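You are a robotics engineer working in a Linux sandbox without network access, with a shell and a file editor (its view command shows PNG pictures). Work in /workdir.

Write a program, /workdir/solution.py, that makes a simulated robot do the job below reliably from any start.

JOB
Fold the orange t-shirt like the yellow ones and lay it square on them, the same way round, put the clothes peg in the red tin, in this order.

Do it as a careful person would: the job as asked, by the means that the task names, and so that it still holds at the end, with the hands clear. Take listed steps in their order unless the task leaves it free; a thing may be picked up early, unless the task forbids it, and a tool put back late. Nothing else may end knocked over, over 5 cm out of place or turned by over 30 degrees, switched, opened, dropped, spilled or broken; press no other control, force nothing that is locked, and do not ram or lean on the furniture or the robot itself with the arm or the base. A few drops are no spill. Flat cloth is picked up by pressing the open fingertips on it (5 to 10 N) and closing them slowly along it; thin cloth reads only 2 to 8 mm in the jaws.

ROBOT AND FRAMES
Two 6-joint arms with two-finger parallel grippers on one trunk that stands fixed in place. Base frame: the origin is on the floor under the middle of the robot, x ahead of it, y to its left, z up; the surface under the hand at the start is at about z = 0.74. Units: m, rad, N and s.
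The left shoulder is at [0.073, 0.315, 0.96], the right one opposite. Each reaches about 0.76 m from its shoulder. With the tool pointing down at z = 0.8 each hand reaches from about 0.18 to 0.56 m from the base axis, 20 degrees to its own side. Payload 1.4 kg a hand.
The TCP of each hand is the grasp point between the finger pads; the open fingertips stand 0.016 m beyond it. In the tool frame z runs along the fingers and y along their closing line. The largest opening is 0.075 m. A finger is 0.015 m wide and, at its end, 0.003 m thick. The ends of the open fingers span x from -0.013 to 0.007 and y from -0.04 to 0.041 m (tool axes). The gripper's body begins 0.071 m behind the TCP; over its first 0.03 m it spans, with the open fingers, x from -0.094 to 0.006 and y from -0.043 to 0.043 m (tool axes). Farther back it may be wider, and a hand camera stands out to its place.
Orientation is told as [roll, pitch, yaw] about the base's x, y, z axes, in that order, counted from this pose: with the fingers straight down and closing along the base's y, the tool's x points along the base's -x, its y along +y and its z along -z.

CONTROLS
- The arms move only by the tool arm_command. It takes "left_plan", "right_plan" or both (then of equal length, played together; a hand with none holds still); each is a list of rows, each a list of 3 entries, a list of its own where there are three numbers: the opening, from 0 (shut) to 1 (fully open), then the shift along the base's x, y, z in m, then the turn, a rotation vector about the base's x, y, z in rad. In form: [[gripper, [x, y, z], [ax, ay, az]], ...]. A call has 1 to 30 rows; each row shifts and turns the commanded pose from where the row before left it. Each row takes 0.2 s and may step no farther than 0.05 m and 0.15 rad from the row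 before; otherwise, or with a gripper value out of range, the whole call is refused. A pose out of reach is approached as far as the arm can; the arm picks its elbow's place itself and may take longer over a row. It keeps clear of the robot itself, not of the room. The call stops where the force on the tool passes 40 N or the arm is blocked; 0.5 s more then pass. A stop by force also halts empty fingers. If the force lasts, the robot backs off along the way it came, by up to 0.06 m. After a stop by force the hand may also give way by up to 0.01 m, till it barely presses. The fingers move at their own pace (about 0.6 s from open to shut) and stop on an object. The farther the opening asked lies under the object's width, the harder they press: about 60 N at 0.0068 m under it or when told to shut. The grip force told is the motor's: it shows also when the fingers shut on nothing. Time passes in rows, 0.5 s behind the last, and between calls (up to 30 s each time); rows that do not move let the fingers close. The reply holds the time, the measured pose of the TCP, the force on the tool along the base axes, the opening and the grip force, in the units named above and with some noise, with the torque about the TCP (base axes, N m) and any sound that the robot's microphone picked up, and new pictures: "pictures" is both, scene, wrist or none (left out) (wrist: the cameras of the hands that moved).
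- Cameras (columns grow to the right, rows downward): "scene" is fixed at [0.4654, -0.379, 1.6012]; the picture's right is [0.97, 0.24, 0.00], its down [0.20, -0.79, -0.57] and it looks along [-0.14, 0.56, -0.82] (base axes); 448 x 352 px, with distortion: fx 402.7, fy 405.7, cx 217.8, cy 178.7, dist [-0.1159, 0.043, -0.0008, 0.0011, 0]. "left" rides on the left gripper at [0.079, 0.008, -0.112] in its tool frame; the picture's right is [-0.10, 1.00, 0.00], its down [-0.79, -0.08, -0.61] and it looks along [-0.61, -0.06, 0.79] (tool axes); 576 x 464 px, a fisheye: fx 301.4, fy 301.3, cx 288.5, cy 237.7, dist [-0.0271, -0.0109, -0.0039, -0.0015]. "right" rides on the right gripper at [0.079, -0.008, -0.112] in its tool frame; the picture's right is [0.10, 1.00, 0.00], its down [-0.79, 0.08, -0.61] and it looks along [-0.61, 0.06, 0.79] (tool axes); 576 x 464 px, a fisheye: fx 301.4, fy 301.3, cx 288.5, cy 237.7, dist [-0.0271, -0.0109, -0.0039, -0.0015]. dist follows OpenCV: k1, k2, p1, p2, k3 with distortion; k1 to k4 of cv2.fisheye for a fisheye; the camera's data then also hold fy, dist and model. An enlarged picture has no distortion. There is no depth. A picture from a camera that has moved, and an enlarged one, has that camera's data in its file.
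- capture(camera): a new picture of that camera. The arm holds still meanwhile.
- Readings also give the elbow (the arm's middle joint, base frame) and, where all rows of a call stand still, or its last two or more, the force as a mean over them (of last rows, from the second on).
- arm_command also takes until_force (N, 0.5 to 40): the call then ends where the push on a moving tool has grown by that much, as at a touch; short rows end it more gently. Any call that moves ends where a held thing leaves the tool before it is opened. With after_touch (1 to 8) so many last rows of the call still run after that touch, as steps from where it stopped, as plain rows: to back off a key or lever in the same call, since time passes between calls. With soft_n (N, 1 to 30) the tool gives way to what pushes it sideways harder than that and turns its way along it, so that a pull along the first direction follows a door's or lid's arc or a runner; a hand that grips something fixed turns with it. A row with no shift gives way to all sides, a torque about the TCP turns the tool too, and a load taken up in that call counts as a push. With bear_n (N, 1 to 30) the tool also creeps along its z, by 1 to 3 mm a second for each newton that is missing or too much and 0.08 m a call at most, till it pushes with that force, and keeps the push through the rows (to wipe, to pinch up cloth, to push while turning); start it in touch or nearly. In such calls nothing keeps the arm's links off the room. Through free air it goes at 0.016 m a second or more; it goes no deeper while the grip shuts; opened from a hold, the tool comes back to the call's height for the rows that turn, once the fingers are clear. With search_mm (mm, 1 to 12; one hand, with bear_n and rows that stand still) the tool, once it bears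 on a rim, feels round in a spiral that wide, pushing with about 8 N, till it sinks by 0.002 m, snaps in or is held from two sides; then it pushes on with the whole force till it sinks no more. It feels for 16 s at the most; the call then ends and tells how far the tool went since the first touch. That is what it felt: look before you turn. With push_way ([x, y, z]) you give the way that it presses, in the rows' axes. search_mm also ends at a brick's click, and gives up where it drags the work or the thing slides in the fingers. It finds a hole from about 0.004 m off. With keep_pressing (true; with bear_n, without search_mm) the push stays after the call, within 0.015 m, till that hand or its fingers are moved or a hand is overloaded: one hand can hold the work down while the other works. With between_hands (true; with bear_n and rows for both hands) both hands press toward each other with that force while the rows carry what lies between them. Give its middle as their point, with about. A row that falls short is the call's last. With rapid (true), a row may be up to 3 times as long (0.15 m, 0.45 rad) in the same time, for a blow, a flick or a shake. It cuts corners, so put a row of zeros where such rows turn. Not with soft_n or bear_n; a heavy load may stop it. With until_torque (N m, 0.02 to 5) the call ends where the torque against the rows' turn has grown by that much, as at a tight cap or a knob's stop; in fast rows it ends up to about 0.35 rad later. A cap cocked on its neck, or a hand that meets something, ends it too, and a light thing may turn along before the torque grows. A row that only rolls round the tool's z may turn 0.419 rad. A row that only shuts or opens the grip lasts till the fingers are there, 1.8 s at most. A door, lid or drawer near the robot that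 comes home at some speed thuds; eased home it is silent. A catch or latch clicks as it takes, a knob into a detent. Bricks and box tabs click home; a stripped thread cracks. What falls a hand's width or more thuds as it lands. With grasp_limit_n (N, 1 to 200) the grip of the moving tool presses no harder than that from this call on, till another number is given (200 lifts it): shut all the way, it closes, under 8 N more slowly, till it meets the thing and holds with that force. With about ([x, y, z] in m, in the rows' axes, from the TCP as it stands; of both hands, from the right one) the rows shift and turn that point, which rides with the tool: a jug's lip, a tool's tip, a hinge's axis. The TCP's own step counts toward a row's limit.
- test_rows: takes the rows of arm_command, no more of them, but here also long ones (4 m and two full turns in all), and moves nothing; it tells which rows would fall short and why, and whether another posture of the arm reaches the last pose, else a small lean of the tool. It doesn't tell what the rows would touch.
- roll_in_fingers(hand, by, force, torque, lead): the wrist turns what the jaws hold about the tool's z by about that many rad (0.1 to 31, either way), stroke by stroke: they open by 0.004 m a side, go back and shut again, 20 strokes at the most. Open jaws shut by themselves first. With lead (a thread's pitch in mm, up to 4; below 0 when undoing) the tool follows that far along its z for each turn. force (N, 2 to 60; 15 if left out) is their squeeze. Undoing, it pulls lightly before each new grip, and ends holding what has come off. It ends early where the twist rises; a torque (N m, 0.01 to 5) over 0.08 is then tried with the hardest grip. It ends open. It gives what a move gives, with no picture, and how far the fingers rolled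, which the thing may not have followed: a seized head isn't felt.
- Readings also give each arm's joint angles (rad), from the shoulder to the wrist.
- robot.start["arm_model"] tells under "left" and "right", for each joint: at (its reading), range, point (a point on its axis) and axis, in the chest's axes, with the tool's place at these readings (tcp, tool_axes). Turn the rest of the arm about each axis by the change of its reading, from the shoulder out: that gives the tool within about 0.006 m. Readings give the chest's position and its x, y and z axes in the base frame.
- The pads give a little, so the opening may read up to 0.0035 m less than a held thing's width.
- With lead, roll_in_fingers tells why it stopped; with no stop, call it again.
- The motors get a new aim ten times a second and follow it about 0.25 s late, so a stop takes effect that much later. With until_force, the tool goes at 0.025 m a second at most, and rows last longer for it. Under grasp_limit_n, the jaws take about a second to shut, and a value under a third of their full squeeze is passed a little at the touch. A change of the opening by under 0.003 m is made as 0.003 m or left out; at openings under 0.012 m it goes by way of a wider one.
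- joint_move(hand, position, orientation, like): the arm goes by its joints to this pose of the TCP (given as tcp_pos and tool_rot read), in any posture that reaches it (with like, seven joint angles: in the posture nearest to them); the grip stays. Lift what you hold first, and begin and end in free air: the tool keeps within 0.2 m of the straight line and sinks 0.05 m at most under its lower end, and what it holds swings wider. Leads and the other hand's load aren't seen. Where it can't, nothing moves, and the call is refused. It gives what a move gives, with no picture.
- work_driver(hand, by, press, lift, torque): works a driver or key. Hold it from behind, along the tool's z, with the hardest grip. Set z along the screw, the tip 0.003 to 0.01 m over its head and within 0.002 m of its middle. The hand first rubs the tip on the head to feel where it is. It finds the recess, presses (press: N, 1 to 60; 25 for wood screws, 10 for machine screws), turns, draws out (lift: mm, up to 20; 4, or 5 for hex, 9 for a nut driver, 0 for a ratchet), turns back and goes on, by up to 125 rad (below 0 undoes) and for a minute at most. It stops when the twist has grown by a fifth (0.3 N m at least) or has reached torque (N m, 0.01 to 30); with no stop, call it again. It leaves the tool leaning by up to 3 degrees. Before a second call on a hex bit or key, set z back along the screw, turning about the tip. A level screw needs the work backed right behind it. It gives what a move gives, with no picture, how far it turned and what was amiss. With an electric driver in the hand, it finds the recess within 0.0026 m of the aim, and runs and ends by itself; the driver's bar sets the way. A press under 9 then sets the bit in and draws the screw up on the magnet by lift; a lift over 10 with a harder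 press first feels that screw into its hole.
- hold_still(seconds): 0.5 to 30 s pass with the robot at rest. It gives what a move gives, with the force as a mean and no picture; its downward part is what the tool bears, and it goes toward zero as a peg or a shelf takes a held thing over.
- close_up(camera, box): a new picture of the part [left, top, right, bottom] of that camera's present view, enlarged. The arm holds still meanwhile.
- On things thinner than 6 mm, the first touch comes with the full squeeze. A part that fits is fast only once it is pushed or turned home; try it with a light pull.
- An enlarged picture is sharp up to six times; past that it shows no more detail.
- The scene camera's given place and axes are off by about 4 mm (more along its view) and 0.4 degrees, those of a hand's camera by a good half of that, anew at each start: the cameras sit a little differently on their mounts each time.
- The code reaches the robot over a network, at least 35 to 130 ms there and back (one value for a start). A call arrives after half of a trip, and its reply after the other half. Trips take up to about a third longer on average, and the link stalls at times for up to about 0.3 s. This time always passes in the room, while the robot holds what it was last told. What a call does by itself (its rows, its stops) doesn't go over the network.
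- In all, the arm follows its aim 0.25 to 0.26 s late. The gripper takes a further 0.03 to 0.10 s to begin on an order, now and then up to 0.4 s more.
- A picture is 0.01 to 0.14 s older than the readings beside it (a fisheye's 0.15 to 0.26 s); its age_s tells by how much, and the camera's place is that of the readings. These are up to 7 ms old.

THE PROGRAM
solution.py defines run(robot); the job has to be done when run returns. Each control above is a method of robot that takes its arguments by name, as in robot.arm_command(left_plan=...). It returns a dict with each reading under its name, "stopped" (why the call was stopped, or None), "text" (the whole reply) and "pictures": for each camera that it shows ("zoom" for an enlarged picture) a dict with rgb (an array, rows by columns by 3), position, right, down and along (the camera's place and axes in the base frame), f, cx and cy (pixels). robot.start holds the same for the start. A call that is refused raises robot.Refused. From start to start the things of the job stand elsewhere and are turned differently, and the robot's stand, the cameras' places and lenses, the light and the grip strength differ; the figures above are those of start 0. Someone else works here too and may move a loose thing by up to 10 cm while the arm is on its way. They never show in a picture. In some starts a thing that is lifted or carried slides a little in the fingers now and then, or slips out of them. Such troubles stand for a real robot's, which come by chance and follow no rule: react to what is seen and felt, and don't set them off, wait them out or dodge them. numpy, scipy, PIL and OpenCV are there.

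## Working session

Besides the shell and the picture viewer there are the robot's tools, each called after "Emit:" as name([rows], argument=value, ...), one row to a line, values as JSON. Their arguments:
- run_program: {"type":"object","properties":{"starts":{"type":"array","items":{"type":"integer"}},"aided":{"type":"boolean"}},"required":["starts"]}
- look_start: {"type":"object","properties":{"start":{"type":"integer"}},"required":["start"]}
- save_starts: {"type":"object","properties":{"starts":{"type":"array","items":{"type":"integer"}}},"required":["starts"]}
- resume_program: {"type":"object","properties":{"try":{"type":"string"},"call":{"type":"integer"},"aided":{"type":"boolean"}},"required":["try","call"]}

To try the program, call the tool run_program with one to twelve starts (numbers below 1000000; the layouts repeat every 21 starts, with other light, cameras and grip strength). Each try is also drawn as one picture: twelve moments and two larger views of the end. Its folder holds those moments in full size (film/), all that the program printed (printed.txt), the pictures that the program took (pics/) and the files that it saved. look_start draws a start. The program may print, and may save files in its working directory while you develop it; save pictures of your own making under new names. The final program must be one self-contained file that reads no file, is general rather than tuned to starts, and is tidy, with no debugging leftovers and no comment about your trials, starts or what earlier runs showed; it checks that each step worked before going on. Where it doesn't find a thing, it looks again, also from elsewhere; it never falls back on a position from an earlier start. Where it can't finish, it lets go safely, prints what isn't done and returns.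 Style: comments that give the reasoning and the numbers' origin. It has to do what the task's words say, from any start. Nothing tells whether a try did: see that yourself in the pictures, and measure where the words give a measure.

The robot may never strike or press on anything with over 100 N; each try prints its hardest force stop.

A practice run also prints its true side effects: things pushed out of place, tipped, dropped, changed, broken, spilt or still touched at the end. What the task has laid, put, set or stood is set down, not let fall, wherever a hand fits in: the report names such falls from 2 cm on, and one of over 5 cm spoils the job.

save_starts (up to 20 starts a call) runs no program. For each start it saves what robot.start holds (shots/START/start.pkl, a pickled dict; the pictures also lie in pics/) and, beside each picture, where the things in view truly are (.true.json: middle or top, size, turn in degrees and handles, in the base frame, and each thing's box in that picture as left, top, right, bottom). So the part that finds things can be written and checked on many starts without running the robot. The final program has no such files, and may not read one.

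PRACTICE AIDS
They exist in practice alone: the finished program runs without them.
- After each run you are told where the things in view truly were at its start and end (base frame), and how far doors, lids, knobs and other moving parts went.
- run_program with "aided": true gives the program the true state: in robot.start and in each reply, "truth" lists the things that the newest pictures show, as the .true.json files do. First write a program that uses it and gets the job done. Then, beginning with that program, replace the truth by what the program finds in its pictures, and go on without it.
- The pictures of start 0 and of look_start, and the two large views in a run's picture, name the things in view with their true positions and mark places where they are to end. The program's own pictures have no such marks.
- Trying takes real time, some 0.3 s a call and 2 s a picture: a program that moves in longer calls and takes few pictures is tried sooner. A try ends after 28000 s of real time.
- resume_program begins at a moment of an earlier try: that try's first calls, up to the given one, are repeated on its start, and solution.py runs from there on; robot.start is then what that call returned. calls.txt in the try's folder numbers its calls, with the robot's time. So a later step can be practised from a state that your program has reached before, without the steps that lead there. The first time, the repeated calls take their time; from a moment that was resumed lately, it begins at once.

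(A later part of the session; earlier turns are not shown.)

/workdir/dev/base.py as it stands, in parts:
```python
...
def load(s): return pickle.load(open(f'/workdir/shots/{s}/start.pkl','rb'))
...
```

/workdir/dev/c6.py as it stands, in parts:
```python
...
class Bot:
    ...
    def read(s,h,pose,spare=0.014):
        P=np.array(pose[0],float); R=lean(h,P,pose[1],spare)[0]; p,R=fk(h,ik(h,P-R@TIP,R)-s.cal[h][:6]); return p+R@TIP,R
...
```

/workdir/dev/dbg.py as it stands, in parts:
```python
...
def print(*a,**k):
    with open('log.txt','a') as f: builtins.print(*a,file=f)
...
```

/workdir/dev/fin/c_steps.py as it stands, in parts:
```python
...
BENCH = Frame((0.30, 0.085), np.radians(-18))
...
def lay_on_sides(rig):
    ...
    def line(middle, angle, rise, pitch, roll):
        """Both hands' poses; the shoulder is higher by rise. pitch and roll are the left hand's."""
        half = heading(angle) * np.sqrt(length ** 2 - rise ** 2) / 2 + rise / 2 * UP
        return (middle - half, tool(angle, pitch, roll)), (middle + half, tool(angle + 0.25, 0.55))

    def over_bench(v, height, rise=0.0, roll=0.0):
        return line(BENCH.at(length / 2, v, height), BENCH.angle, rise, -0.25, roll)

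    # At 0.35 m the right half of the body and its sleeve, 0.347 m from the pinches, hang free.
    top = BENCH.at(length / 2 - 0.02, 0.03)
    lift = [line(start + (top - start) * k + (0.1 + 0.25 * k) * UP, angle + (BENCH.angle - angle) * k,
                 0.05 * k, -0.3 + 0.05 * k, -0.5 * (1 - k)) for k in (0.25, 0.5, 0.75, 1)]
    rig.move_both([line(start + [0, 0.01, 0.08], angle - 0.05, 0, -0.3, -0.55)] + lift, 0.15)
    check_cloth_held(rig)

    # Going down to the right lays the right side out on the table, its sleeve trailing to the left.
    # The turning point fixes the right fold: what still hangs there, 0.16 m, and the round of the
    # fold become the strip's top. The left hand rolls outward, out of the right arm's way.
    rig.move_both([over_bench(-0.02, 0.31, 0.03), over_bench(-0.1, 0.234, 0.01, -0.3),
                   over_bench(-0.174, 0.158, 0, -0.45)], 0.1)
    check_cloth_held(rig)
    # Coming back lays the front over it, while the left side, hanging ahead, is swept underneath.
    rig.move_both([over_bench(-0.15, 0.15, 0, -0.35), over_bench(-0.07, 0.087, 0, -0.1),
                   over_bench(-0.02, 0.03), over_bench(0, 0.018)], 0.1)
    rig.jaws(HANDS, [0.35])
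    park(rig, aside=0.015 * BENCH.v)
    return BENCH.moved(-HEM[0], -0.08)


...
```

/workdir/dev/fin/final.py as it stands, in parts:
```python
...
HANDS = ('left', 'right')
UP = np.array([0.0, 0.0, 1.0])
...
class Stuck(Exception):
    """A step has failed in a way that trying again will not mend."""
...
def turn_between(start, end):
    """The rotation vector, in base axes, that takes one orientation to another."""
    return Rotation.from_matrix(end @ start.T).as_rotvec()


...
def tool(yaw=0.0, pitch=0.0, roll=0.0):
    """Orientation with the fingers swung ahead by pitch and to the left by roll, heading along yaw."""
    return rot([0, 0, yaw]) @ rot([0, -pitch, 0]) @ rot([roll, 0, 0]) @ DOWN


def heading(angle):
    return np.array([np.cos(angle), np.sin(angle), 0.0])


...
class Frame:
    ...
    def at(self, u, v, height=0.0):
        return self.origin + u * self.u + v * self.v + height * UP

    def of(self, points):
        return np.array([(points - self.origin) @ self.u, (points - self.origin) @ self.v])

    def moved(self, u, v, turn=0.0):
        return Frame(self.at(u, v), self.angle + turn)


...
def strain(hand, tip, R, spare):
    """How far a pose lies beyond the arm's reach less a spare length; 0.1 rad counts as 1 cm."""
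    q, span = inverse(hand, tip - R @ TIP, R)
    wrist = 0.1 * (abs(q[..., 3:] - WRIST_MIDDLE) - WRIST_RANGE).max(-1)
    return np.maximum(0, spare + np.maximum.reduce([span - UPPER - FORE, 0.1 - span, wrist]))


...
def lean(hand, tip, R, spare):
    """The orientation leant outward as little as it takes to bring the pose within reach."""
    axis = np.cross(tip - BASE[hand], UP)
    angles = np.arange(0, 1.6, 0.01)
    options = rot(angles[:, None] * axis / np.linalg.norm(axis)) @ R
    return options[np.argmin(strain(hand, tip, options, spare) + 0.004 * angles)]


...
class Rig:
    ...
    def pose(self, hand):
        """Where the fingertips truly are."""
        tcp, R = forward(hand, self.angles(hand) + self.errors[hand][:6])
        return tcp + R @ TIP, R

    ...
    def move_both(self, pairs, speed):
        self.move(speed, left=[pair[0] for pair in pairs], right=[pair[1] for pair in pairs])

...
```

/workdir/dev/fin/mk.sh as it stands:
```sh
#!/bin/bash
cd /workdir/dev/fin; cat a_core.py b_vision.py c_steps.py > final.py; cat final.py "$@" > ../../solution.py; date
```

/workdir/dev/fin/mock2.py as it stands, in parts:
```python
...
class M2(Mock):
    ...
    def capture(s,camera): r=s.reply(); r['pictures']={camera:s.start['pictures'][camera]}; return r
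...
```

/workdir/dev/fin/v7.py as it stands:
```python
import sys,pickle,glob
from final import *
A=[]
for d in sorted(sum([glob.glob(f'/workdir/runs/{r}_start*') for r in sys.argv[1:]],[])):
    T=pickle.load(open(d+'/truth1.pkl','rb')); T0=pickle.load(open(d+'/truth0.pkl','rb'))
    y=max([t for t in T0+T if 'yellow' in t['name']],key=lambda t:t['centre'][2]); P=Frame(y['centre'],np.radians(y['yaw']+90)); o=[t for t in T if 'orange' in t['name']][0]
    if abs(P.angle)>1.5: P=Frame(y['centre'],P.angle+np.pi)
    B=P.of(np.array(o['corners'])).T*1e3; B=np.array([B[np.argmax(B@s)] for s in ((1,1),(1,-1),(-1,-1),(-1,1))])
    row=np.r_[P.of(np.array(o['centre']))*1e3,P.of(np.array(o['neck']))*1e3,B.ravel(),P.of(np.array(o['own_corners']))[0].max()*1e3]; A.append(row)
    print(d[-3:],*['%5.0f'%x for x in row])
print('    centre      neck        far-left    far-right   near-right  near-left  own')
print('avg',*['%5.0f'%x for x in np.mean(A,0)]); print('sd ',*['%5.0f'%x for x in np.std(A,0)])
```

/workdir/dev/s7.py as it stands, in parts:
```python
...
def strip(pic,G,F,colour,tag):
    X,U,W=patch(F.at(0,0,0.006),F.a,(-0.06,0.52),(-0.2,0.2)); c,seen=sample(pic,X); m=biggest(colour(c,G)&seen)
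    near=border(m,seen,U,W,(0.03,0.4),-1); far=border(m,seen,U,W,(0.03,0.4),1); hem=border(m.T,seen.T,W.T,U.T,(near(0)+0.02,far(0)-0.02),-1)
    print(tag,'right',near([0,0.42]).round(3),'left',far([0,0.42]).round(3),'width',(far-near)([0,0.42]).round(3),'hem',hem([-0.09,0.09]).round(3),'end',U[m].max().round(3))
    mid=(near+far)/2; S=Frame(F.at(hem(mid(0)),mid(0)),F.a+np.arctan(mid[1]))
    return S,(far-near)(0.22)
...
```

View /workdir/dev/o.png

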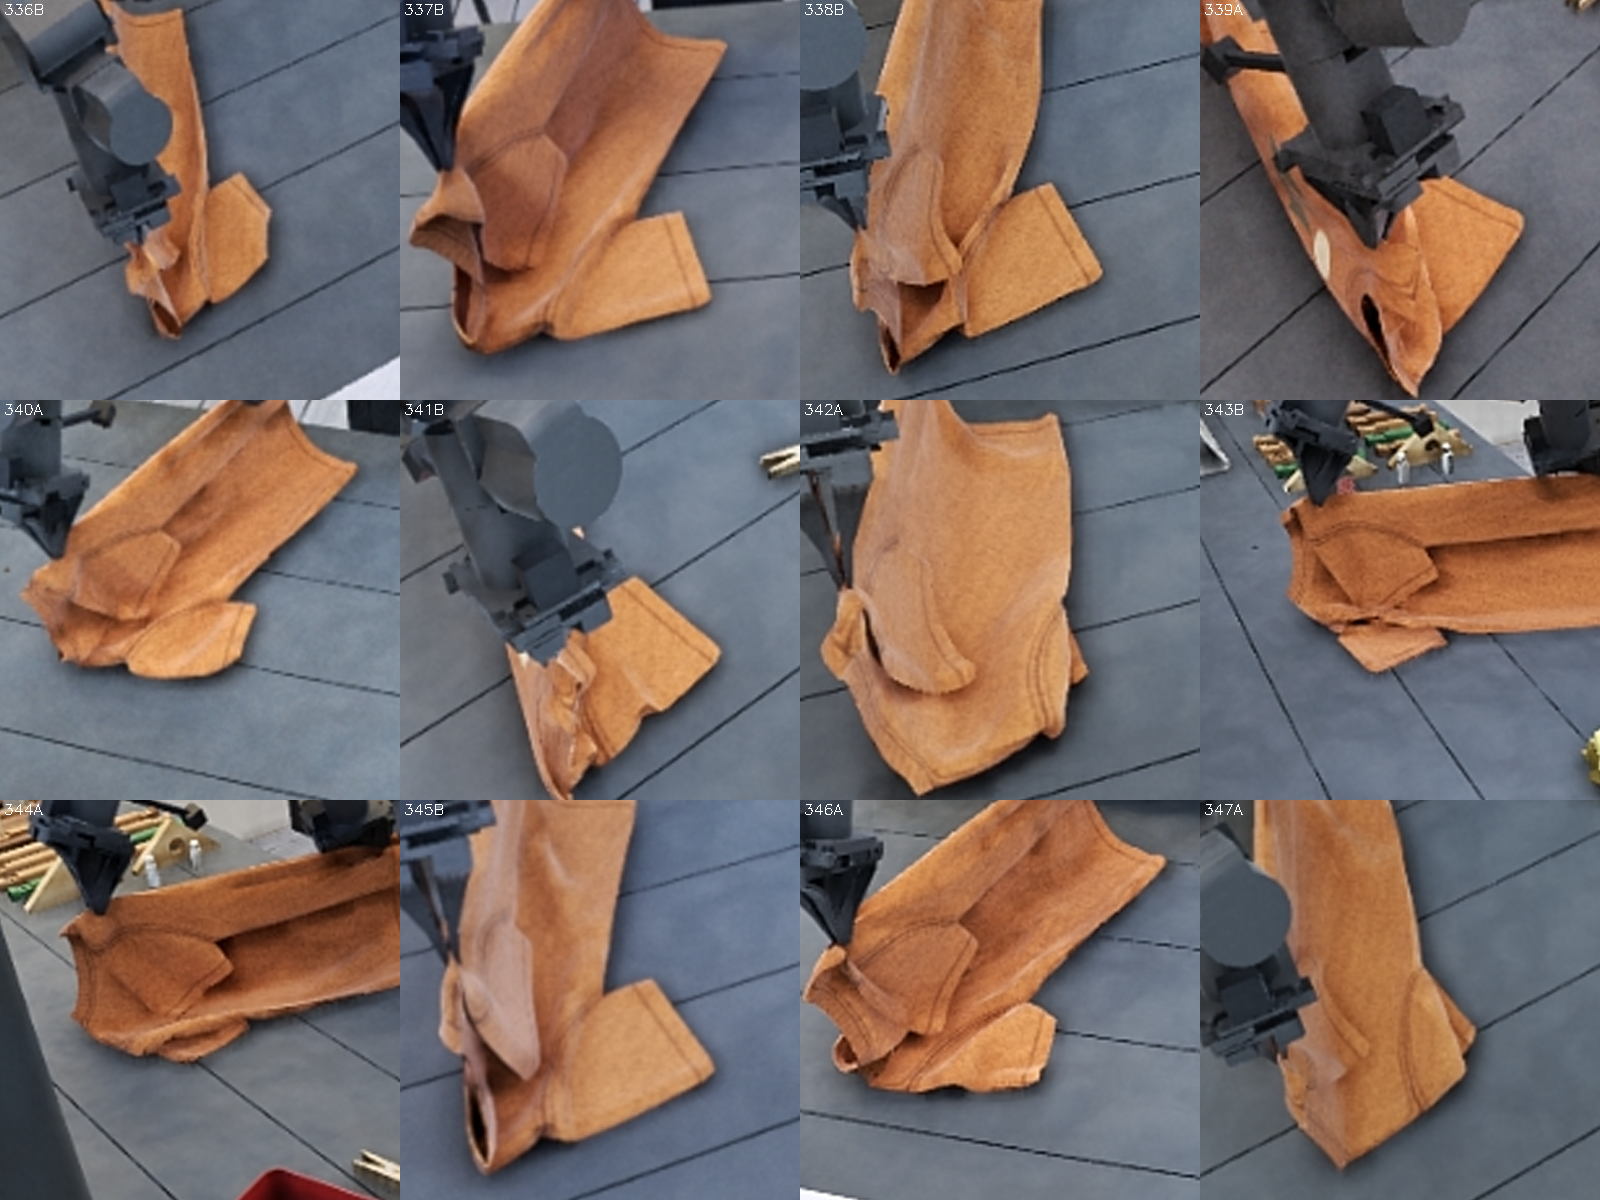

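```bash
cd /workdir/dev/fin; python3 - <<'E'
s=open('c_steps.py').read()
a=s.index("    # At 0.35 m the right half"); b=s.index("    # Coming back lays")
s=s[:a]+'''    # With the shoulder at 0.355 m the right side hangs free: its sleeve reaches 0.325 m down.
    top = BENCH.at(length / 2 - 0.03, 0.045)
    lift = [line(start + (top - start) * k + (0.1 + 0.235 * k) * UP, angle + (BENCH.angle - angle) * k,
                 0.04 * k, -0.3 + 0.05 * k, -0.5 * (1 - k)) for k in (0.25, 0.5, 0.75, 1)]
    rig.move_both([line(start + [0, 0.01, 0.08], angle - 0.05, 0, -0.3, -0.55)] + lift, 0.15)
    check_cloth_held(rig)

    # Going down to the right lays the right side out on the table. The hands go farther sideways than
    # down, most of all as the sleeve lands, so that it trails flat to the left and does not buckle.
    # The turning point fixes the right fold: what still hangs there, and the round of the fold, become
    # the strip's top. The left hand rolls outward, out of the right arm's way.
    rig.move_both([line(top + 0.315 * UP, BENCH.angle, 0.04, -0.25, 0), over_bench(-0.025, 0.29, 0.03),
                   over_bench(-0.11, 0.225, 0.01, -0.3), over_bench(-0.181, 0.153, 0, -0.45)], 0.1)
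    check_cloth_held(rig)
'''+s[b:]
s=s.replace("over_bench(-0.15, 0.15, 0, -0.35), over_bench(-0.07, 0.087, 0, -0.1)","over_bench(-0.155, 0.147, 0, -0.35), over_bench(-0.073, 0.086, 0, -0.1)")
open('c_steps.py','w').write(s)
E
cat > w2.py <<'E'


# ---- experiment: flat sleeve, shifted pinch
import random
VAR = random.SystemRandom().choice('PQ')
SHIFT = {'P': 0.0, 'Q': 0.01}[VAR]
EX = {'var': VAR}
def _tr(rig, tag):
    r = rig.robot.capture(camera='scene')
    EX.setdefault('pics', {})[tag, 'scene'] = r['pictures']['scene']
    for t in r.get('truth') or []:
        if 'orange' in t['name']: EX[tag] = t
    EX[tag + '_hands'] = [rig.pose(h) for h in HANDS]
    pickle.dump(EX, open('ex.pkl', 'wb'))
_tags = iter(['top', 'turn', 'hang', 'over'])
_cch = check_cloth_held
def check_cloth_held(rig):
    _cch(rig); _tr(rig, next(_tags))
_lift, _lay, _los = lift_strip, lay_strip, lay_on_sides
def lay_on_sides(rig):
    r = _los(rig); _tr(rig, 'strip'); return r
def lift_strip(rig, strip, fold, reach):
    EX['strip_frame'] = (strip.origin, strip.angle); _lift(rig, strip.moved(0, SHIFT), fold, reach)
def lay_strip(rig, goal, last, reach):
    EX['goal'] = (goal.origin, goal.angle); _lay(rig, goal.moved(0, SHIFT), last, reach)
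def stow_peg(rig, pile): raise Stuck('experiment: peg step left out')
E
cat w1.py w2.py > w12.py; ./mk.sh w12.py; cat m2.sh; python3 - <<'E'
from final import *
length=0.375
top = BENCH.at(length / 2 - 0.03, 0.045)
for h,rise in ((0.335,0.04),(0.315,0.04)):
    half=heading(BENCH.angle)*np.sqrt(length**2-rise**2)/2+rise/2*UP
    for hand,tip,R in (('left',top+h*UP-half,tool(BENCH.angle,-0.25)),('right',top+h*UP+half,tool(BENCH.angle+0.25,0.55))):
        L=lean(hand,tip,R,0.014); print(hand,tip.round(3),strain(hand,tip,L,0.014).round(4),np.degrees(np.linalg.norm(turn_between(R,L))).round())
E
```

```text
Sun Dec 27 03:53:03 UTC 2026
OMP_NUM_THREADS=1 python3 mock2.py "$@" 2>&1 | sed -e 's/The shirt is on the pile and the peg is in the tin/OK/' -e "s/'//g" | awk '/^   time/{print; next}{printf "%s ",$0}' | cut -c1-520
left [0.286 0.137 1.055] 0.0 30.0
right [0.641 0.022 1.095] 0.0 40.0
left [0.286 0.137 1.035] 0.0 26.0
right [0.641 0.022 1.075] 0.0 38.0
```

Emit:
run_program(starts=[365,366,367,368,369,370,371,372,373,374,381,383], aided=true)

```text
start 365: the program ran to its end; ended at 172 s after 88 calls; force stops 0; side effects: none; picture: runs/034_start365/film.png
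truly, at the start (base frame, m): orange t-shirt middle [0.458, -0.14, 0.742], its own corners (two of the hem, then the upper outer ends) [[0.218, 0.014, 0.742], [0.236, -0.318, 0.742], [0.586, -0.386, 0.743], [0.559, 0.118, 0.743]], the middle of its top edge [0.661, -0.129, 0.742], 100% lying open; clothes peg middle [0.554, 0.269, 0.747], turned -76.0 degrees; peg tin top [0.667, 0.286, 0.744], turned -72.0 degrees; folded yellow t-shirt middle [0.347, 0.293, 0.771], turned -92.0 degrees; folded yellow t-shirt middle [0.357, 0.283, 0.75], turned -94.0 degrees
truly, at the end (base frame, m): orange t-shirt middle [0.34, 0.288, 0.794], its own corners (two of the hem, then the upper outer ends) [[0.427, 0.321, 0.791], [0.438, 0.268, 0.786], [0.387, 0.341, 0.797], [0.387, 0.224, 0.803]], the middle of its top edge [0.448, 0.27, 0.783], 27% lying open; clothes peg middle [0.554, 0.269, 0.747], turned -76.0 degrees; peg tin top [0.667, 0.286, 0.744], turned -72.0 degrees; porch post middle [0.29, -0.525, 0.764], turned -90.0 degrees; gable with a hole middle [0.295, -0.585, 0.777], turned 0.0 degrees; porch post middle [0.37, -0.525, 0.764], turned -90.0 degrees; long plain log middle [0.295, -0.645, 0.75], turned 0.0 degrees; long green log middle [0.295, -0.695, 0.75], turned 0.0 degrees; long plain log middle [0.295, -0.745, 0.75], turned 0.0 degrees; chimney middle [0.47, -0.525, 0.759], turned -90.0 degrees; plain gable middle [0.475, -0.585, 0.777], turned 0.0 degrees; long plain log middle [0.295, -0.795, 0.75], turned 0.0 degrees; long plain log middle [0.475, -0.695, 0.75], turned 0.0 degrees; folded yellow t-shirt middle [0.347, 0.293, 0.771], turned -92.0 degrees; long plain log middle [0.475, -0.745, 0.75], turned 0.0 degrees; folded yellow t-shirt middle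 [0.357, 0.283, 0.75], turned -94.0 degrees
Stopped: experiment: peg step left out.
Not done: put the clothes peg in the red tin.

start 366: the program ran to its end; ended at 182 s after 88 calls; force stops 0; side effects: none; picture: runs/034_start366/film.png
truly, at the start (base frame, m): orange t-shirt middle [0.428, -0.172, 0.742], its own corners (two of the hem, then the upper outer ends) [[0.189, -0.017, 0.742], [0.205, -0.349, 0.742], [0.554, -0.418, 0.743], [0.53, 0.086, 0.743]], the middle of its top edge [0.631, -0.162, 0.742], 100% lying open; clothes peg middle [0.514, 0.224, 0.747], turned -95.0 degrees; peg tin top [0.643, 0.215, 0.744], turned -57.0 degrees; folded yellow t-shirt middle [0.304, 0.319, 0.771], turned -83.0 degrees; folded yellow t-shirt middle [0.317, 0.317, 0.75], turned -86.0 degrees; porch post middle [0.32, -0.525, 0.764], turned -90.0 degrees
truly, at the end (base frame, m): orange t-shirt middle [0.299, 0.325, 0.796], its own corners (two of the hem, then the upper outer ends) [[0.386, 0.352, 0.798], [0.37, 0.335, 0.799], [0.357, 0.345, 0.796], [0.359, 0.273, 0.805]], the middle of its top edge [0.406, 0.355, 0.785], 26% lying open; clothes peg middle [0.514, 0.224, 0.747], turned -95.0 degrees; peg tin top [0.643, 0.215, 0.744], turned -57.0 degrees; porch post middle [0.24, -0.525, 0.764], turned -90.0 degrees; gable with a hole middle [0.245, -0.585, 0.777], turned 0.0 degrees; porch post middle [0.32, -0.525, 0.764], turned -90.0 degrees; long plain log middle [0.245, -0.645, 0.75], turned 0.0 degrees; long green log middle [0.245, -0.695, 0.75], turned 0.0 degrees; chimney middle [0.42, -0.525, 0.759], turned -90.0 degrees; plain gable middle [0.425, -0.585, 0.777], turned 0.0 degrees; long plain log middle [0.245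, -0.745, 0.75], turned 0.0 degrees; long green log middle [0.425, -0.645, 0.75], turned 0.0 degrees; long plain log middle [0.245, -0.795, 0.75], turned 0.0 degrees; long plain log middle [0.425, -0.695, 0.75], turned 0.0 degrees; folded yellow t-shirt middle [0.304, 0.319, 0.771], turned -83.0 degrees; folded yellow t-shirt middle [0.317, 0.317, 0.75], turned -86.0 degrees
Stopped: experiment: peg step left out.
Not done: put the clothes peg in the red tin.

start 367: the program ran to its end; ended at 178 s after 88 calls; force stops 0; side effects: none; picture: runs/034_start367/film.png
truly, at the start (base frame, m): orange t-shirt middle [0.43, -0.207, 0.742], its own corners (two of the hem, then the upper outer ends) [[0.182, -0.066, 0.742], [0.218, -0.397, 0.742], [0.571, -0.446, 0.743], [0.517, 0.056, 0.743]], the middle of its top edge [0.632, -0.186, 0.742], 100% lying open; clothes peg middle [0.485, 0.236, 0.747], turned -95.0 degrees; peg tin top [0.586, 0.319, 0.744], turned -68.0 degrees; folded yellow t-shirt middle [0.291, 0.293, 0.771], turned -96.0 degrees; folded yellow t-shirt middle [0.3, 0.279, 0.75], turned -98.0 degrees; red tin middle [0.586, 0.319, 0.76], turned -68.0 degrees
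truly, at the end (base frame, m): orange t-shirt middle [0.289, 0.291, 0.794], its own corners (two of the hem, then the upper outer ends) [[0.401, 0.311, 0.79], [0.38, 0.244, 0.797], [0.353, 0.334, 0.793], [0.315, 0.231, 0.801]], the middle of its top edge [0.399, 0.277, 0.792], 27% lying open; clothes peg middle [0.485, 0.236, 0.747], turned -95.0 degrees; peg tin top [0.586, 0.319, 0.744], turned -68.0 degrees; porch post middle [0.24, -0.575, 0.764], turned -90.0 degrees; gable with a hole middle [0.245, -0.635, 0.777], turned 0.0 degrees; porch post middle [0.32, -0.575, 0.764], turned -90.0 degrees; long plain log middle [0.245, -0.695, 0.75], turned 0.0 degrees; chimney middle [0.42, -0.575, 0.759], turned -90.0 degrees; long green log middle [0.245, -0.745, 0.75], turned 0.0 degrees; plain gable middle [0.425, -0.635, 0.777], turned 0.0 degrees; long plain log middle [0.245, -0.795, 0.75], turned 0.0 degrees; long green log middle [0.425, -0.695, 0.75], turned 0.0 degrees; folded yellow t-shirt middle [0.291, 0.293, 0.771], turned -96.0 degrees; long plain log middle [0.425, -0.745, 0.75], turned 0.0 degrees; long plain log middle [0.245, -0.845, 0.75], turned 0.0 degrees; folded yellow t-shirt middle [0.3, 0.279, 0.75], turned -98.0 degrees
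Stopped: experiment: peg step left out.
Not done: put the clothes peg in the red tin.

start 368: the program ran to its end; ended at 191 s after 93 calls; force stops 0; side effects: none; picture: runs/034_start368/film.png
truly, at the start (base frame, m): orange t-shirt middle [0.503, -0.158, 0.742], its own corners (two of the hem, then the upper outer ends) [[0.224, -0.1, 0.742], [0.358, -0.404, 0.742], [0.709, -0.343, 0.743], [0.506, 0.119, 0.743]], the middle of its top edge [0.688, -0.077, 0.742], 100% lying open; clothes peg middle [0.539, 0.258, 0.747], turned -83.0 degrees; peg tin top [0.679, 0.31, 0.744], turned -94.0 degrees; folded yellow t-shirt middle [0.314, 0.307, 0.771], turned -93.0 degrees; folded yellow t-shirt middle [0.324, 0.296, 0.75], turned -95.0 degrees
truly, at the end (base frame, m): orange t-shirt middle [0.311, 0.305, 0.796], its own corners (two of the hem, then the upper outer ends) [[0.398, 0.34, 0.789], [0.401, 0.271, 0.791], [0.356, 0.288, 0.791], [0.364, 0.249, 0.805]], the middle of its top edge [0.426, 0.297, 0.782], 28% lying open; clothes peg middle [0.539, 0.258, 0.747], turned -83.0 degrees; peg tin top [0.679, 0.31, 0.744], turned -94.0 degrees; porch post middle [0.29, -0.525, 0.764], turned -90.0 degrees; gable with a hole middle [0.295, -0.585, 0.777], turned 0.0 degrees; porch post middle [0.37, -0.525, 0.764], turned -90.0 degrees; long plain log middle [0.295, -0.645, 0.75], turned 0.0 degrees; long green log middle [0.295, -0.695, 0.75], turned 0.0 degrees; long plain log middle [0.295, -0.745, 0.75], turned 0.0 degrees; chimney middle [0.47, -0.525, 0.759], turned -90.0 degrees; plain gable middle [0.475, -0.585, 0.777], turned 0.0 degrees; long plain log middle [0.295, -0.795, 0.75], turned 0.0 degrees; folded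 yellow t-shirt middle [0.314, 0.307, 0.771], turned -93.0 degrees; long plain log middle [0.475, -0.695, 0.75], turned 0.0 degrees; folded yellow t-shirt middle [0.324, 0.296, 0.75], turned -95.0 degrees; long plain log middle [0.475, -0.745, 0.75], turned 0.0 degrees
Stopped: experiment: peg step left out.
Not done: put the clothes peg in the red tin.

start 369: the program ran to its end; ended at 173 s after 88 calls; force stops 0; side effects: none; picture: runs/034_start369/film.png
truly, at the start (base frame, m): orange t-shirt middle [0.423, -0.221, 0.742], its own corners (two of the hem, then the upper outer ends) [[0.193, -0.053, 0.742], [0.19, -0.385, 0.742], [0.536, -0.474, 0.743], [0.54, 0.03, 0.743]], the middle of its top edge [0.626, -0.223, 0.742], 100% lying open; clothes peg middle [0.519, 0.378, 0.747], turned -135.0 degrees; peg tin top [0.628, 0.169, 0.744], turned -65.0 degrees; folded yellow t-shirt middle [0.285, 0.295, 0.771], turned -89.0 degrees; folded yellow t-shirt middle [0.295, 0.287, 0.75], turned -92.0 degrees; red tin middle [0.628, 0.169, 0.76], turned -65.0 degrees
truly, at the end (base frame, m): orange t-shirt middle [0.278, 0.291, 0.795], its own corners (two of the hem, then the upper outer ends) [[0.366, 0.291, 0.796], [0.374, 0.268, 0.791], [0.347, 0.337, 0.802], [0.343, 0.251, 0.8]], the middle of its top edge [0.384, 0.284, 0.787], 27% lying open; clothes peg middle [0.519, 0.378, 0.747], turned -135.0 degrees; peg tin top [0.628, 0.169, 0.744], turned -65.0 degrees; porch post middle [0.24, -0.575, 0.764], turned -90.0 degrees; gable with a hole middle [0.245, -0.635, 0.777], turned 0.0 degrees; porch post middle [0.32, -0.575, 0.764], turned -90.0 degrees; long plain log middle [0.245, -0.695, 0.75], turned 0.0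 degrees; chimney middle [0.42, -0.575, 0.759], turned -90.0 degrees; long green log middle [0.245, -0.745, 0.75], turned 0.0 degrees; plain gable middle [0.425, -0.635, 0.777], turned 0.0 degrees; long plain log middle [0.245, -0.795, 0.75], turned 0.0 degrees; long green log middle [0.425, -0.695, 0.75], turned 0.0 degrees; folded yellow t-shirt middle [0.285, 0.295, 0.771], turned -89.0 degrees; long plain log middle [0.425, -0.745, 0.75], turned 0.0 degrees; folded yellow t-shirt middle [0.295, 0.287, 0.75], turned -92.0 degrees; long plain log middle [0.245, -0.845, 0.75], turned 0.0 degrees
Stopped: experiment: peg step left out.
Not done: put the clothes peg in the red tin.

start 370: the program ran to its end; ended at 168 s after 88 calls; force stops 0; side effects: none; picture: runs/034_start370/film.png
truly, at the start (base frame, m): orange t-shirt middle [0.562, -0.14, 0.742], its own corners (two of the hem, then the upper outer ends) [[0.348, 0.049, 0.742], [0.315, -0.283, 0.742], [0.652, -0.402, 0.743], [0.701, 0.1, 0.743]], the middle of its top edge [0.764, -0.159, 0.742], 100% lying open; clothes peg middle [0.548, 0.263, 0.747], turned -92.0 degrees; peg tin top [0.697, 0.346, 0.744], turned -128.0 degrees; folded yellow t-shirt middle [0.364, 0.279, 0.771], turned -85.0 degrees; folded yellow t-shirt middle [0.377, 0.275, 0.75], turned -88.0 degrees
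truly, at the end (base frame, m): orange t-shirt middle [0.361, 0.271, 0.794], its own corners (two of the hem, then the upper outer ends) [[0.446, 0.309, 0.79], [0.464, 0.272, 0.786], [0.404, 0.33, 0.793], [0.434, 0.24, 0.803]], the middle of its top edge [0.472, 0.256, 0.79], 27% lying open; clothes peg middle [0.548, 0.263, 0.747], turned -92.0 degrees; peg tin top [0.697, 0.346, 0.744], turned -128.0 degrees; porch post middle [0.34, -0.525, 0.764], turned -90.0 degrees; gable with a hole middle [0.345, -0.585, 0.777], turned 0.0 degrees; long plain log middle [0.345, -0.645, 0.75], turned 0.0 degrees; porch post middle [0.42, -0.525, 0.764], turned -90.0 degrees; long green log middle [0.345, -0.695, 0.75], turned 0.0 degrees; long plain log middle [0.345, -0.745, 0.75], turned 0.0 degrees; chimney middle [0.52, -0.525, 0.759], turned -90.0 degrees; plain gable middle [0.525, -0.585, 0.777], turned 0.0 degrees; long plain log middle [0.345, -0.795, 0.75], turned 0.0 degrees; long plain log middle [0.525, -0.695, 0.75], turned 0.0 degrees; folded yellow t-shirt middle [0.364, 0.279, 0.771], turned -85.0 degrees; long plain log middle [0.525, -0.745, 0.75], turned 0.0 degrees; folded yellow t-shirt middle [0.377, 0.275, 0.75], turned -88.0 degrees
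Stopped: experiment: peg step left out.
Not done: put the clothes peg in the red tin.

start 371: the program ran to its end; ended at 177 s after 88 calls; force stops 0; side effects: none; picture: runs/034_start371/film.png
truly, at the start (base frame, m): orange t-shirt middle [0.44, -0.134, 0.742], its own corners (two of the hem, then the upper outer ends) [[0.183, -0.01, 0.742], [0.241, -0.338, 0.742], [0.597, -0.362, 0.743], [0.509, 0.134, 0.743]], the middle of its top edge [0.64, -0.099, 0.742], 100% lying open; clothes peg middle [0.482, 0.249, 0.747], turned -134.0 degrees; peg tin top [0.688, 0.339, 0.744], turned -56.0 degrees; folded yellow t-shirt middle [0.278, 0.315, 0.771], turned -79.0 degrees; folded yellow t-shirt middle [0.292, 0.315, 0.75], turned -81.0 degrees; porch post middle [0.32, -0.475, 0.764], turned -90.0 degrees; porch post middle [0.24, -0.475, 0.764], turned -90.0 degrees; chimney middle [0.42, -0.475, 0.759], turned -90.0 degrees
truly, at the end (base frame, m): orange t-shirt middle [0.286, 0.31, 0.796], its own corners (two of the hem, then the upper outer ends) [[0.375, 0.353, 0.791], [0.381, 0.323, 0.787], [0.332, 0.343, 0.803], [0.34, 0.255, 0.799]], the middle of its top edge [0.391, 0.315, 0.791], 25% lying open; clothes peg middle [0.482, 0.249, 0.747], turned -134.0 degrees; peg tin top [0.688, 0.339, 0.744], turned -56.0 degrees; gable with a hole middle [0.245, -0.535, 0.777], turned 0.0 degrees; porch post middle [0.24, -0.475, 0.764], turned -90.0 degrees; porch post middle [0.32, -0.475, 0.764], turned -90.0 degrees; long plain log middle [0.245, -0.595, 0.75], turned 0.0 degrees; long green log middle [0.245, -0.645, 0.75], turned 0.0 degrees; plain gable middle [0.425, -0.535, 0.777], turned 0.0 degrees; long plain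 log middle [0.245, -0.695, 0.75], turned 0.0 degrees; chimney middle [0.42, -0.475, 0.759], turned -90.0 degrees; long green log middle [0.425, -0.595, 0.75], turned 0.0 degrees; long plain log middle [0.245, -0.745, 0.75], turned 0.0 degrees; long plain log middle [0.425, -0.645, 0.75], turned 0.0 degrees; long plain log middle [0.425, -0.695, 0.75], turned 0.0 degrees; folded yellow t-shirt middle [0.278, 0.315, 0.771], turned -79.0 degrees
Stopped: experiment: peg step left out.
Not done: put the clothes peg in the red tin.

start 372: the program ran to its end; ended at 170 s after 89 calls; force stops 0; side effects: none; picture: runs/034_start372/film.png
truly, at the start (base frame, m): orange t-shirt middle [0.427, -0.113, 0.742], its own corners (two of the hem, then the upper outer ends) [[0.206, 0.067, 0.742], [0.186, -0.265, 0.742], [0.526, -0.372, 0.743], [0.557, 0.131, 0.743]], the middle of its top edge [0.63, -0.126, 0.742], 100% lying open; clothes peg middle [0.546, 0.249, 0.747], turned -119.0 degrees; peg tin top [0.69, 0.288, 0.744], turned -114.0 degrees; folded yellow t-shirt middle [0.298, 0.367, 0.771], turned -87.0 degrees; folded yellow t-shirt middle [0.31, 0.361, 0.75], turned -90.0 degrees; red tin middle [0.69, 0.288, 0.76], turned -114.0 degrees
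truly, at the end (base frame, m): orange t-shirt middle [0.289, 0.369, 0.796], its own corners (two of the hem, then the upper outer ends) [[0.376, 0.402, 0.789], [0.368, 0.371, 0.796], [0.328, 0.414, 0.791], [0.339, 0.31, 0.809]], the middle of its top edge [0.403, 0.371, 0.783], 27% lying open; clothes peg middle [0.546, 0.249, 0.747], turned -119.0 degrees; peg tin top [0.69, 0.288, 0.744], turned -114.0 degrees; porch post middle [0.24, -0.525, 0.764], turned -90.0 degrees; gable with a hole middle [0.245, -0.585, 0.777], turned 0.0 degrees; porch post middle [0.32, -0.525, 0.764], turned -90.0 degrees; long plain log middle [0.245, -0.645, 0.75], turned 0.0 degrees; long green log middle [0.245, -0.695, 0.75], turned 0.0 degrees; chimney middle [0.42, -0.525, 0.759], turned -90.0 degrees; plain gable middle [0.425, -0.585, 0.777], turned 0.0 degrees; long plain log middle [0.245, -0.745, 0.75], turned 0.0 degrees; long green log middle [0.425, -0.645, 0.75], turned 0.0 degrees; folded yellow t-shirt middle [0.298, 0.367, 0.771], turned -87.0 degrees; folded yellow t-shirt middle [0.31, 0.361, 0.75], turned -90.0 degrees; long plain log middle [0.425, -0.695, 0.75], turned 0.0 degrees; long plain log middle [0.245, -0.795, 0.75], turned 0.0 degrees
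Stopped: experiment: peg step left out.
Not done: put the clothes peg in the red tin.

start 373: the program ran to its end; ended at 173 s after 88 calls; force stops 0; side effects: none; picture: runs/034_start373/film.png
truly, at the start (base frame, m): orange t-shirt middle [0.456, -0.087, 0.742], its own corners (two of the hem, then the upper outer ends) [[0.193, 0.024, 0.742], [0.268, -0.301, 0.742], [0.624, -0.307, 0.743], [0.511, 0.185, 0.743]], the middle of its top edge [0.654, -0.041, 0.742], 100% lying open; clothes peg middle [0.477, 0.303, 0.747], turned -110.0 degrees; peg tin top [0.59, 0.252, 0.744], turned -64.0 degrees; folded yellow t-shirt middle [0.28, 0.427, 0.771], turned -88.0 degrees; folded yellow t-shirt middle [0.291, 0.42, 0.75], turned -91.0 degrees; red tin middle [0.59, 0.252, 0.76], turned -64.0 degrees
truly, at the end (base frame, m): orange t-shirt middle [0.28, 0.425, 0.795], its own corners (two of the hem, then the upper outer ends) [[0.359, 0.441, 0.797], [0.373, 0.427, 0.793], [0.322, 0.44, 0.791], [0.344, 0.373, 0.798]], the middle of its top edge [0.394, 0.418, 0.781], 26% lying open; clothes peg middle [0.477, 0.303, 0.747], turned -110.0 degrees; peg tin top [0.59, 0.252, 0.744], turned -64.0 degrees; gable with a hole middle [0.245, -0.535, 0.777], turned 0.0 degrees; porch post middle [0.24, -0.475, 0.764], turned -90.0 degrees; long plain log middle [0.245, -0.595, 0.75], turned 0.0 degrees; porch post middle [0.32, -0.475, 0.764], turned -90.0 degrees; long green log middle [0.245, -0.645, 0.75], turned 0.0 degrees; long plain log middle [0.245, -0.695, 0.75], turned 0.0 degrees; plain gable middle [0.425, -0.535, 0.777], turned 0.0 degrees; chimney middle [0.42, -0.475, 0.759], turned -90.0 degrees; folded yellow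 t-shirt middle [0.28, 0.427, 0.771], turned -88.0 degrees; long green log middle [0.425, -0.595, 0.75], turned 0.0 degrees; long plain log middle [0.245, -0.745, 0.75], turned 0.0 degrees; folded yellow t-shirt middle [0.291, 0.42, 0.75], turned -91.0 degrees; long plain log middle [0.425, -0.645, 0.75], turned 0.0 degrees
Stopped: experiment: peg step left out.
Not done: put the clothes peg in the red tin.

start 374: the program ran to its end; ended at 172 s after 89 calls; force stops 0; side effects: none; picture: runs/034_start374/film.png
truly, at the start (base frame, m): orange t-shirt middle [0.501, -0.162, 0.742], its own corners (two of the hem, then the upper outer ends) [[0.261, -0.008, 0.742], [0.279, -0.34, 0.742], [0.629, -0.408, 0.743], [0.602, 0.096, 0.743]], the middle of its top edge [0.704, -0.151, 0.742], 100% lying open; clothes peg middle [0.557, 0.347, 0.747], turned -110.0 degrees; peg tin top [0.752, 0.306, 0.744], turned -78.0 degrees; folded yellow t-shirt middle [0.34, 0.304, 0.771], turned -101.0 degrees; folded yellow t-shirt middle [0.348, 0.291, 0.75], turned -104.0 degrees
truly, at the end (base frame, m): orange t-shirt middle [0.326, 0.299, 0.794], its own corners (two of the hem, then the upper outer ends) [[0.425, 0.308, 0.796], [0.412, 0.263, 0.794], [0.392, 0.33, 0.797], [0.354, 0.231, 0.795]], the middle of its top edge [0.438, 0.284, 0.784], 27% lying open; clothes peg middle [0.557, 0.347, 0.747], turned -110.0 degrees; peg tin top [0.752, 0.306, 0.744], turned -78.0 degrees; porch post middle [0.29, -0.525, 0.764], turned -90.0 degrees; gable with a hole middle [0.295, -0.585, 0.777], turned 0.0 degrees; porch post middle [0.37, -0.525, 0.764], turned -90.0 degrees; long plain log middle [0.295, -0.645, 0.75], turned 0.0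 degrees; long green log middle [0.295, -0.695, 0.75], turned 0.0 degrees; long plain log middle [0.295, -0.745, 0.75], turned 0.0 degrees; chimney middle [0.47, -0.525, 0.759], turned -90.0 degrees; plain gable middle [0.475, -0.585, 0.777], turned 0.0 degrees; long plain log middle [0.295, -0.795, 0.75], turned 0.0 degrees; long plain log middle [0.475, -0.695, 0.75], turned 0.0 degrees; folded yellow t-shirt middle [0.34, 0.304, 0.771], turned -101.0 degrees; long plain log middle [0.475, -0.745, 0.75], turned 0.0 degrees; folded yellow t-shirt middle [0.348, 0.291, 0.75], turned -104.0 degrees
Stopped: experiment: peg step left out.
Not done: put the clothes peg in the red tin.

start 381: the program ran to its end; ended at 182 s after 88 calls; force stops 0; side effects: none; picture: runs/034_start381/film.png
truly, at the start (base frame, m): orange t-shirt middle [0.41, -0.187, 0.742], its own corners (two of the hem, then the upper outer ends) [[0.176, -0.024, 0.742], [0.181, -0.357, 0.742], [0.529, -0.437, 0.742], [0.521, 0.067, 0.743]], the middle of its top edge [0.613, -0.184, 0.742], 100% lying open; clothes peg middle [0.474, 0.278, 0.747], turned -90.0 degrees; peg tin top [0.592, 0.255, 0.744], turned -65.0 degrees; folded yellow t-shirt middle [0.292, 0.279, 0.771], turned -79.0 degrees; folded yellow t-shirt middle [0.305, 0.279, 0.75], turned -82.0 degrees
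truly, at the end (base frame, m): orange t-shirt middle [0.296, 0.272, 0.796], its own corners (two of the hem, then the upper outer ends) [[0.372, 0.296, 0.8], [0.384, 0.291, 0.799], [0.343, 0.316, 0.794], [0.351, 0.221, 0.804]], the middle of its top edge [0.402, 0.277, 0.785], 25% lying open; clothes peg middle [0.474, 0.278, 0.747], turned -90.0 degrees; peg tin top [0.592, 0.255, 0.744], turned -65.0 degrees; porch post middle [0.24, -0.575, 0.764], turned -90.0 degrees; porch post middle [0.32, -0.575, 0.764], turned -90.0 degrees; gable with a hole middle [0.245, -0.635, 0.777], turned 0.0 degrees; long plain log middle [0.245, -0.695, 0.75], turned 0.0 degrees; chimney middle [0.42, -0.575, 0.759], turned -90.0 degrees; plain gable middle [0.425, -0.635, 0.777], turned 0.0 degrees; long green log middle [0.245, -0.745, 0.75], turned 0.0 degrees; long green log middle [0.425, -0.695, 0.75], turned 0.0 degrees; long plain log middle [0.245, -0.795, 0.75], turned 0.0 degrees; long plain log middle [0.425, -0.745, 0.75], turned 0.0 degrees; long plain log middle [0.245, -0.845, 0.75], turned 0.0 degrees; folded yellow t-shirt middle [0.292, 0.279, 0.771], turned -79.0 degrees; long plain log middle [0.425, -0.795, 0.75], turned 0.0 degrees
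Stopped: experiment: peg step left out.
Not done: put the clothes peg in the red tin.

start 383: the program ran to its end; ended at 181 s after 89 calls; force stops 0; side effects: none; picture: runs/034_start383/film.png
truly, at the start (base frame, m): orange t-shirt middle [0.446, -0.208, 0.742], its own corners (two of the hem, then the upper outer ends) [[0.185, -0.092, 0.742], [0.253, -0.418, 0.742], [0.61, -0.431, 0.743], [0.507, 0.063, 0.743]], the middle of its top edge [0.645, -0.166, 0.742], 100% lying open; clothes peg middle [0.502, 0.163, 0.747], turned -103.0 degrees; peg tin top [0.635, 0.218, 0.744], turned -68.0 degrees; folded yellow t-shirt middle [0.286, 0.307, 0.771], turned -95.0 degrees; folded yellow t-shirt middle [0.295, 0.294, 0.75], turned -98.0 degrees
truly, at the end (base frame, m): orange t-shirt middle [0.288, 0.301, 0.794], its own corners (two of the hem, then the upper outer ends) [[0.389, 0.332, 0.79], [0.395, 0.284, 0.788], [0.35, 0.336, 0.791], [0.336, 0.251, 0.795]], the middle of its top edge [0.396, 0.281, 0.792], 27% lying open; clothes peg middle [0.502, 0.163, 0.747], turned -103.0 degrees; peg tin top [0.635, 0.218, 0.744], turned -68.0 degrees; porch post middle [0.24, -0.575, 0.764], turned -90.0 degrees; porch post middle [0.32, -0.575, 0.764], turned -90.0 degrees; gable with a hole middle [0.245, -0.635, 0.777], turned 0.0 degrees; chimney middle [0.42, -0.575, 0.759], turned -90.0 degrees; long plain log middle [0.245, -0.695, 0.75], turned 0.0 degrees; plain gable middle [0.425, -0.635, 0.777], turned 0.0 degrees; long green log middle [0.245, -0.745, 0.75], turned 0.0 degrees; long green log middle [0.425, -0.695, 0.75], turned 0.0 degrees; long plain log middle [0.245, -0.795, 0.75], turned 0.0 degrees;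 long plain log middle [0.425, -0.745, 0.75], turned 0.0 degrees; folded yellow t-shirt middle [0.286, 0.307, 0.771], turned -95.0 degrees; folded yellow t-shirt middle [0.295, 0.294, 0.75], turned -98.0 degrees; long plain log middle [0.245, -0.845, 0.75], turned 0.0 degrees
Stopped: experiment: peg step left out.
Not done: put the clothes peg in the red tin.
```

```bash
cd /workdir/dev/fin; python3 q4.py 034 | cut -c5-; python3 v7.py 034; python3 - <<'E'
import pickle,glob
from final import *
for d in sorted(glob.glob('/workdir/runs/034_start*')):
    E=pickle.load(open(d+'/ex.pkl','rb')); f=lambda t,i:(BENCH.of(np.array(E[t]['own_corners'][i]))[1]*1e3).round() if t in E else None
    print(d[-3:],E['var'],'sleeve v at turn/strip',f('turn',2),f('strip',2),'hem',f('turn',1),f('strip',1))
E
python3 v6.py 034 >/dev/null
```

```text
365 P hem   23 -153  mid   18 -149  sh   21 -145  sun  309  -92  sunL  113 sunR   53  | packet L   88 R  -99 w  187 sunL  129 sunR   58
366 Q hem   19 -153  mid   20 -150  sh   31 -146  sun  301  -76  sunL  107 sunR   70  | packet L  103 R  -84 w  187 sunL  121 sunR   66
367 P hem   22 -154  mid   20 -151  sh   23 -152  sun  313  -88  sunL  111 sunR   64  | packet L   90 R -101 w  191 sunL  119 sunR   72
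368 Q hem   31 -148  mid   28 -157  sh   25 -152  sun  301  -84  sunL  109 sunR   68  | packet L   95 R  -91 w  186 sunL  129 sunR   57
369 P hem   15 -152  mid   16 -149  sh   23 -147  sun  304  -89  sunL  112 sunR   58  | packet L   91 R -102 w  193 sunL  123 sunR   70
370 Q hem   20 -150  mid   22 -146  sh   29 -141  sun  303  -88  sunL  117 sunR   53  | packet L   87 R -102 w  189 sunL  137 sunR   52
371 Q hem   19 -154  mid   19 -147  sh   25 -142  sun  305  -89  sunL  114 sunR   53  | packet L   79 R  -96 w  175 sunL  120 sunR   55
372 Q hem   20 -153  mid   19 -155  sh   20 -150  sun  309  -90  sunL  110 sunR   60  | packet L   96 R  -87 w  183 sunL  124 sunR   59
373 Q hem   12 -154  mid   17 -145  sh   24 -139  sun  305  -89  sunL  113 sunR   50  | packet L   92 R  -86 w  178 sunL  128 sunR   50
374 P hem   20 -151  mid   21 -151  sh   25 -148  sun  310  -80  sunL  105 sunR   68  | packet L   91 R -100 w  191 sunL  116 sunR   75
381 Q hem   27 -146  mid   24 -145  sh   30 -146  sun  312  -86  sunL  116 sunR   60  | packet L   78 R  -97 w  175 sunL  122 sunR   53
383 P hem   19 -147  mid   21 -145  sh   27 -142  sun  311  -84  sunL  111 sunR   58  | packet L   91 R -108 w  199 sunL  131 sunR   68
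365    -7    -5   102   -19   102    78   102   -99  -111   -83  -105    68    92
366    -4     7   106    23    96   103   107   -78   -99   -79   -95    87    85
367    -2    -2   109    -5   102    85    99   -94   -90   -79   -97    82   108
368    -3    -2   112    -4   103    92   115   -74  -101   -93  -103    79    89
369    -7    -4    99   -13    99    86    93  -103  -115   -70  -100    80    89
370    -4    -8   106   -32   104    67    95  -109   -99   -92   -99    74    99
371     7    -6   111   -22   110    71   107  -100   -90   -85   -87    70   103
372    -9     2   105    -2   101    90   105   -81  -104   -83  -105    82    80
373    -0    -2   114   -13   109    85   112   -84   -99   -82  -100    68    93
374   -13    -8   100    -1    91    87    89  -102  -113   -84  -110    76    83
381     3    -8   108   -23   108    76   106  -102   -98   -80   -87    77    93
383     3    -6   112   -16   101    84    95  -104   -86   -95   -96    63   111
    centre      neck        far-left    far-right   near-right  near-left  own
avg    -3    -3   107   -11   102    84   102   -94  -101   -84   -99    75    94
sd      5     4     5    14     5     9     8    11     9     7     7     7     9
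365 P sleeve v at turn/strip 3.0 26.0 hem -83.0 -62.0
366 Q sleeve v at turn/strip -23.0 -6.0 hem -80.0 -69.0
367 P sleeve v at turn/strip -19.0 3.0 hem -96.0 -78.0
368 Q sleeve v at turn/strip -13.0 3.0 hem -103.0 -88.0
369 P sleeve v at turn/strip -0.0 14.0 hem -85.0 -71.0
370 Q sleeve v at turn/strip 17.0 35.0 hem -68.0 -64.0
371 Q sleeve v at turn/strip 24.0 40.0 hem -70.0 -63.0
372 Q sleeve v at turn/strip -10.0 3.0 hem -80.0 -72.0
373 Q sleeve v at turn/strip 7.0 28.0 hem -79.0 -72.0
374 P sleeve v at turn/strip -5.0 9.0 hem -78.0 -75.0
381 Q sleeve v at turn/strip 15.0 35.0 hem -82.0 -60.0
383 P sleeve v at turn/strip 7.0 28.0 hem -73.0 -61.0
```

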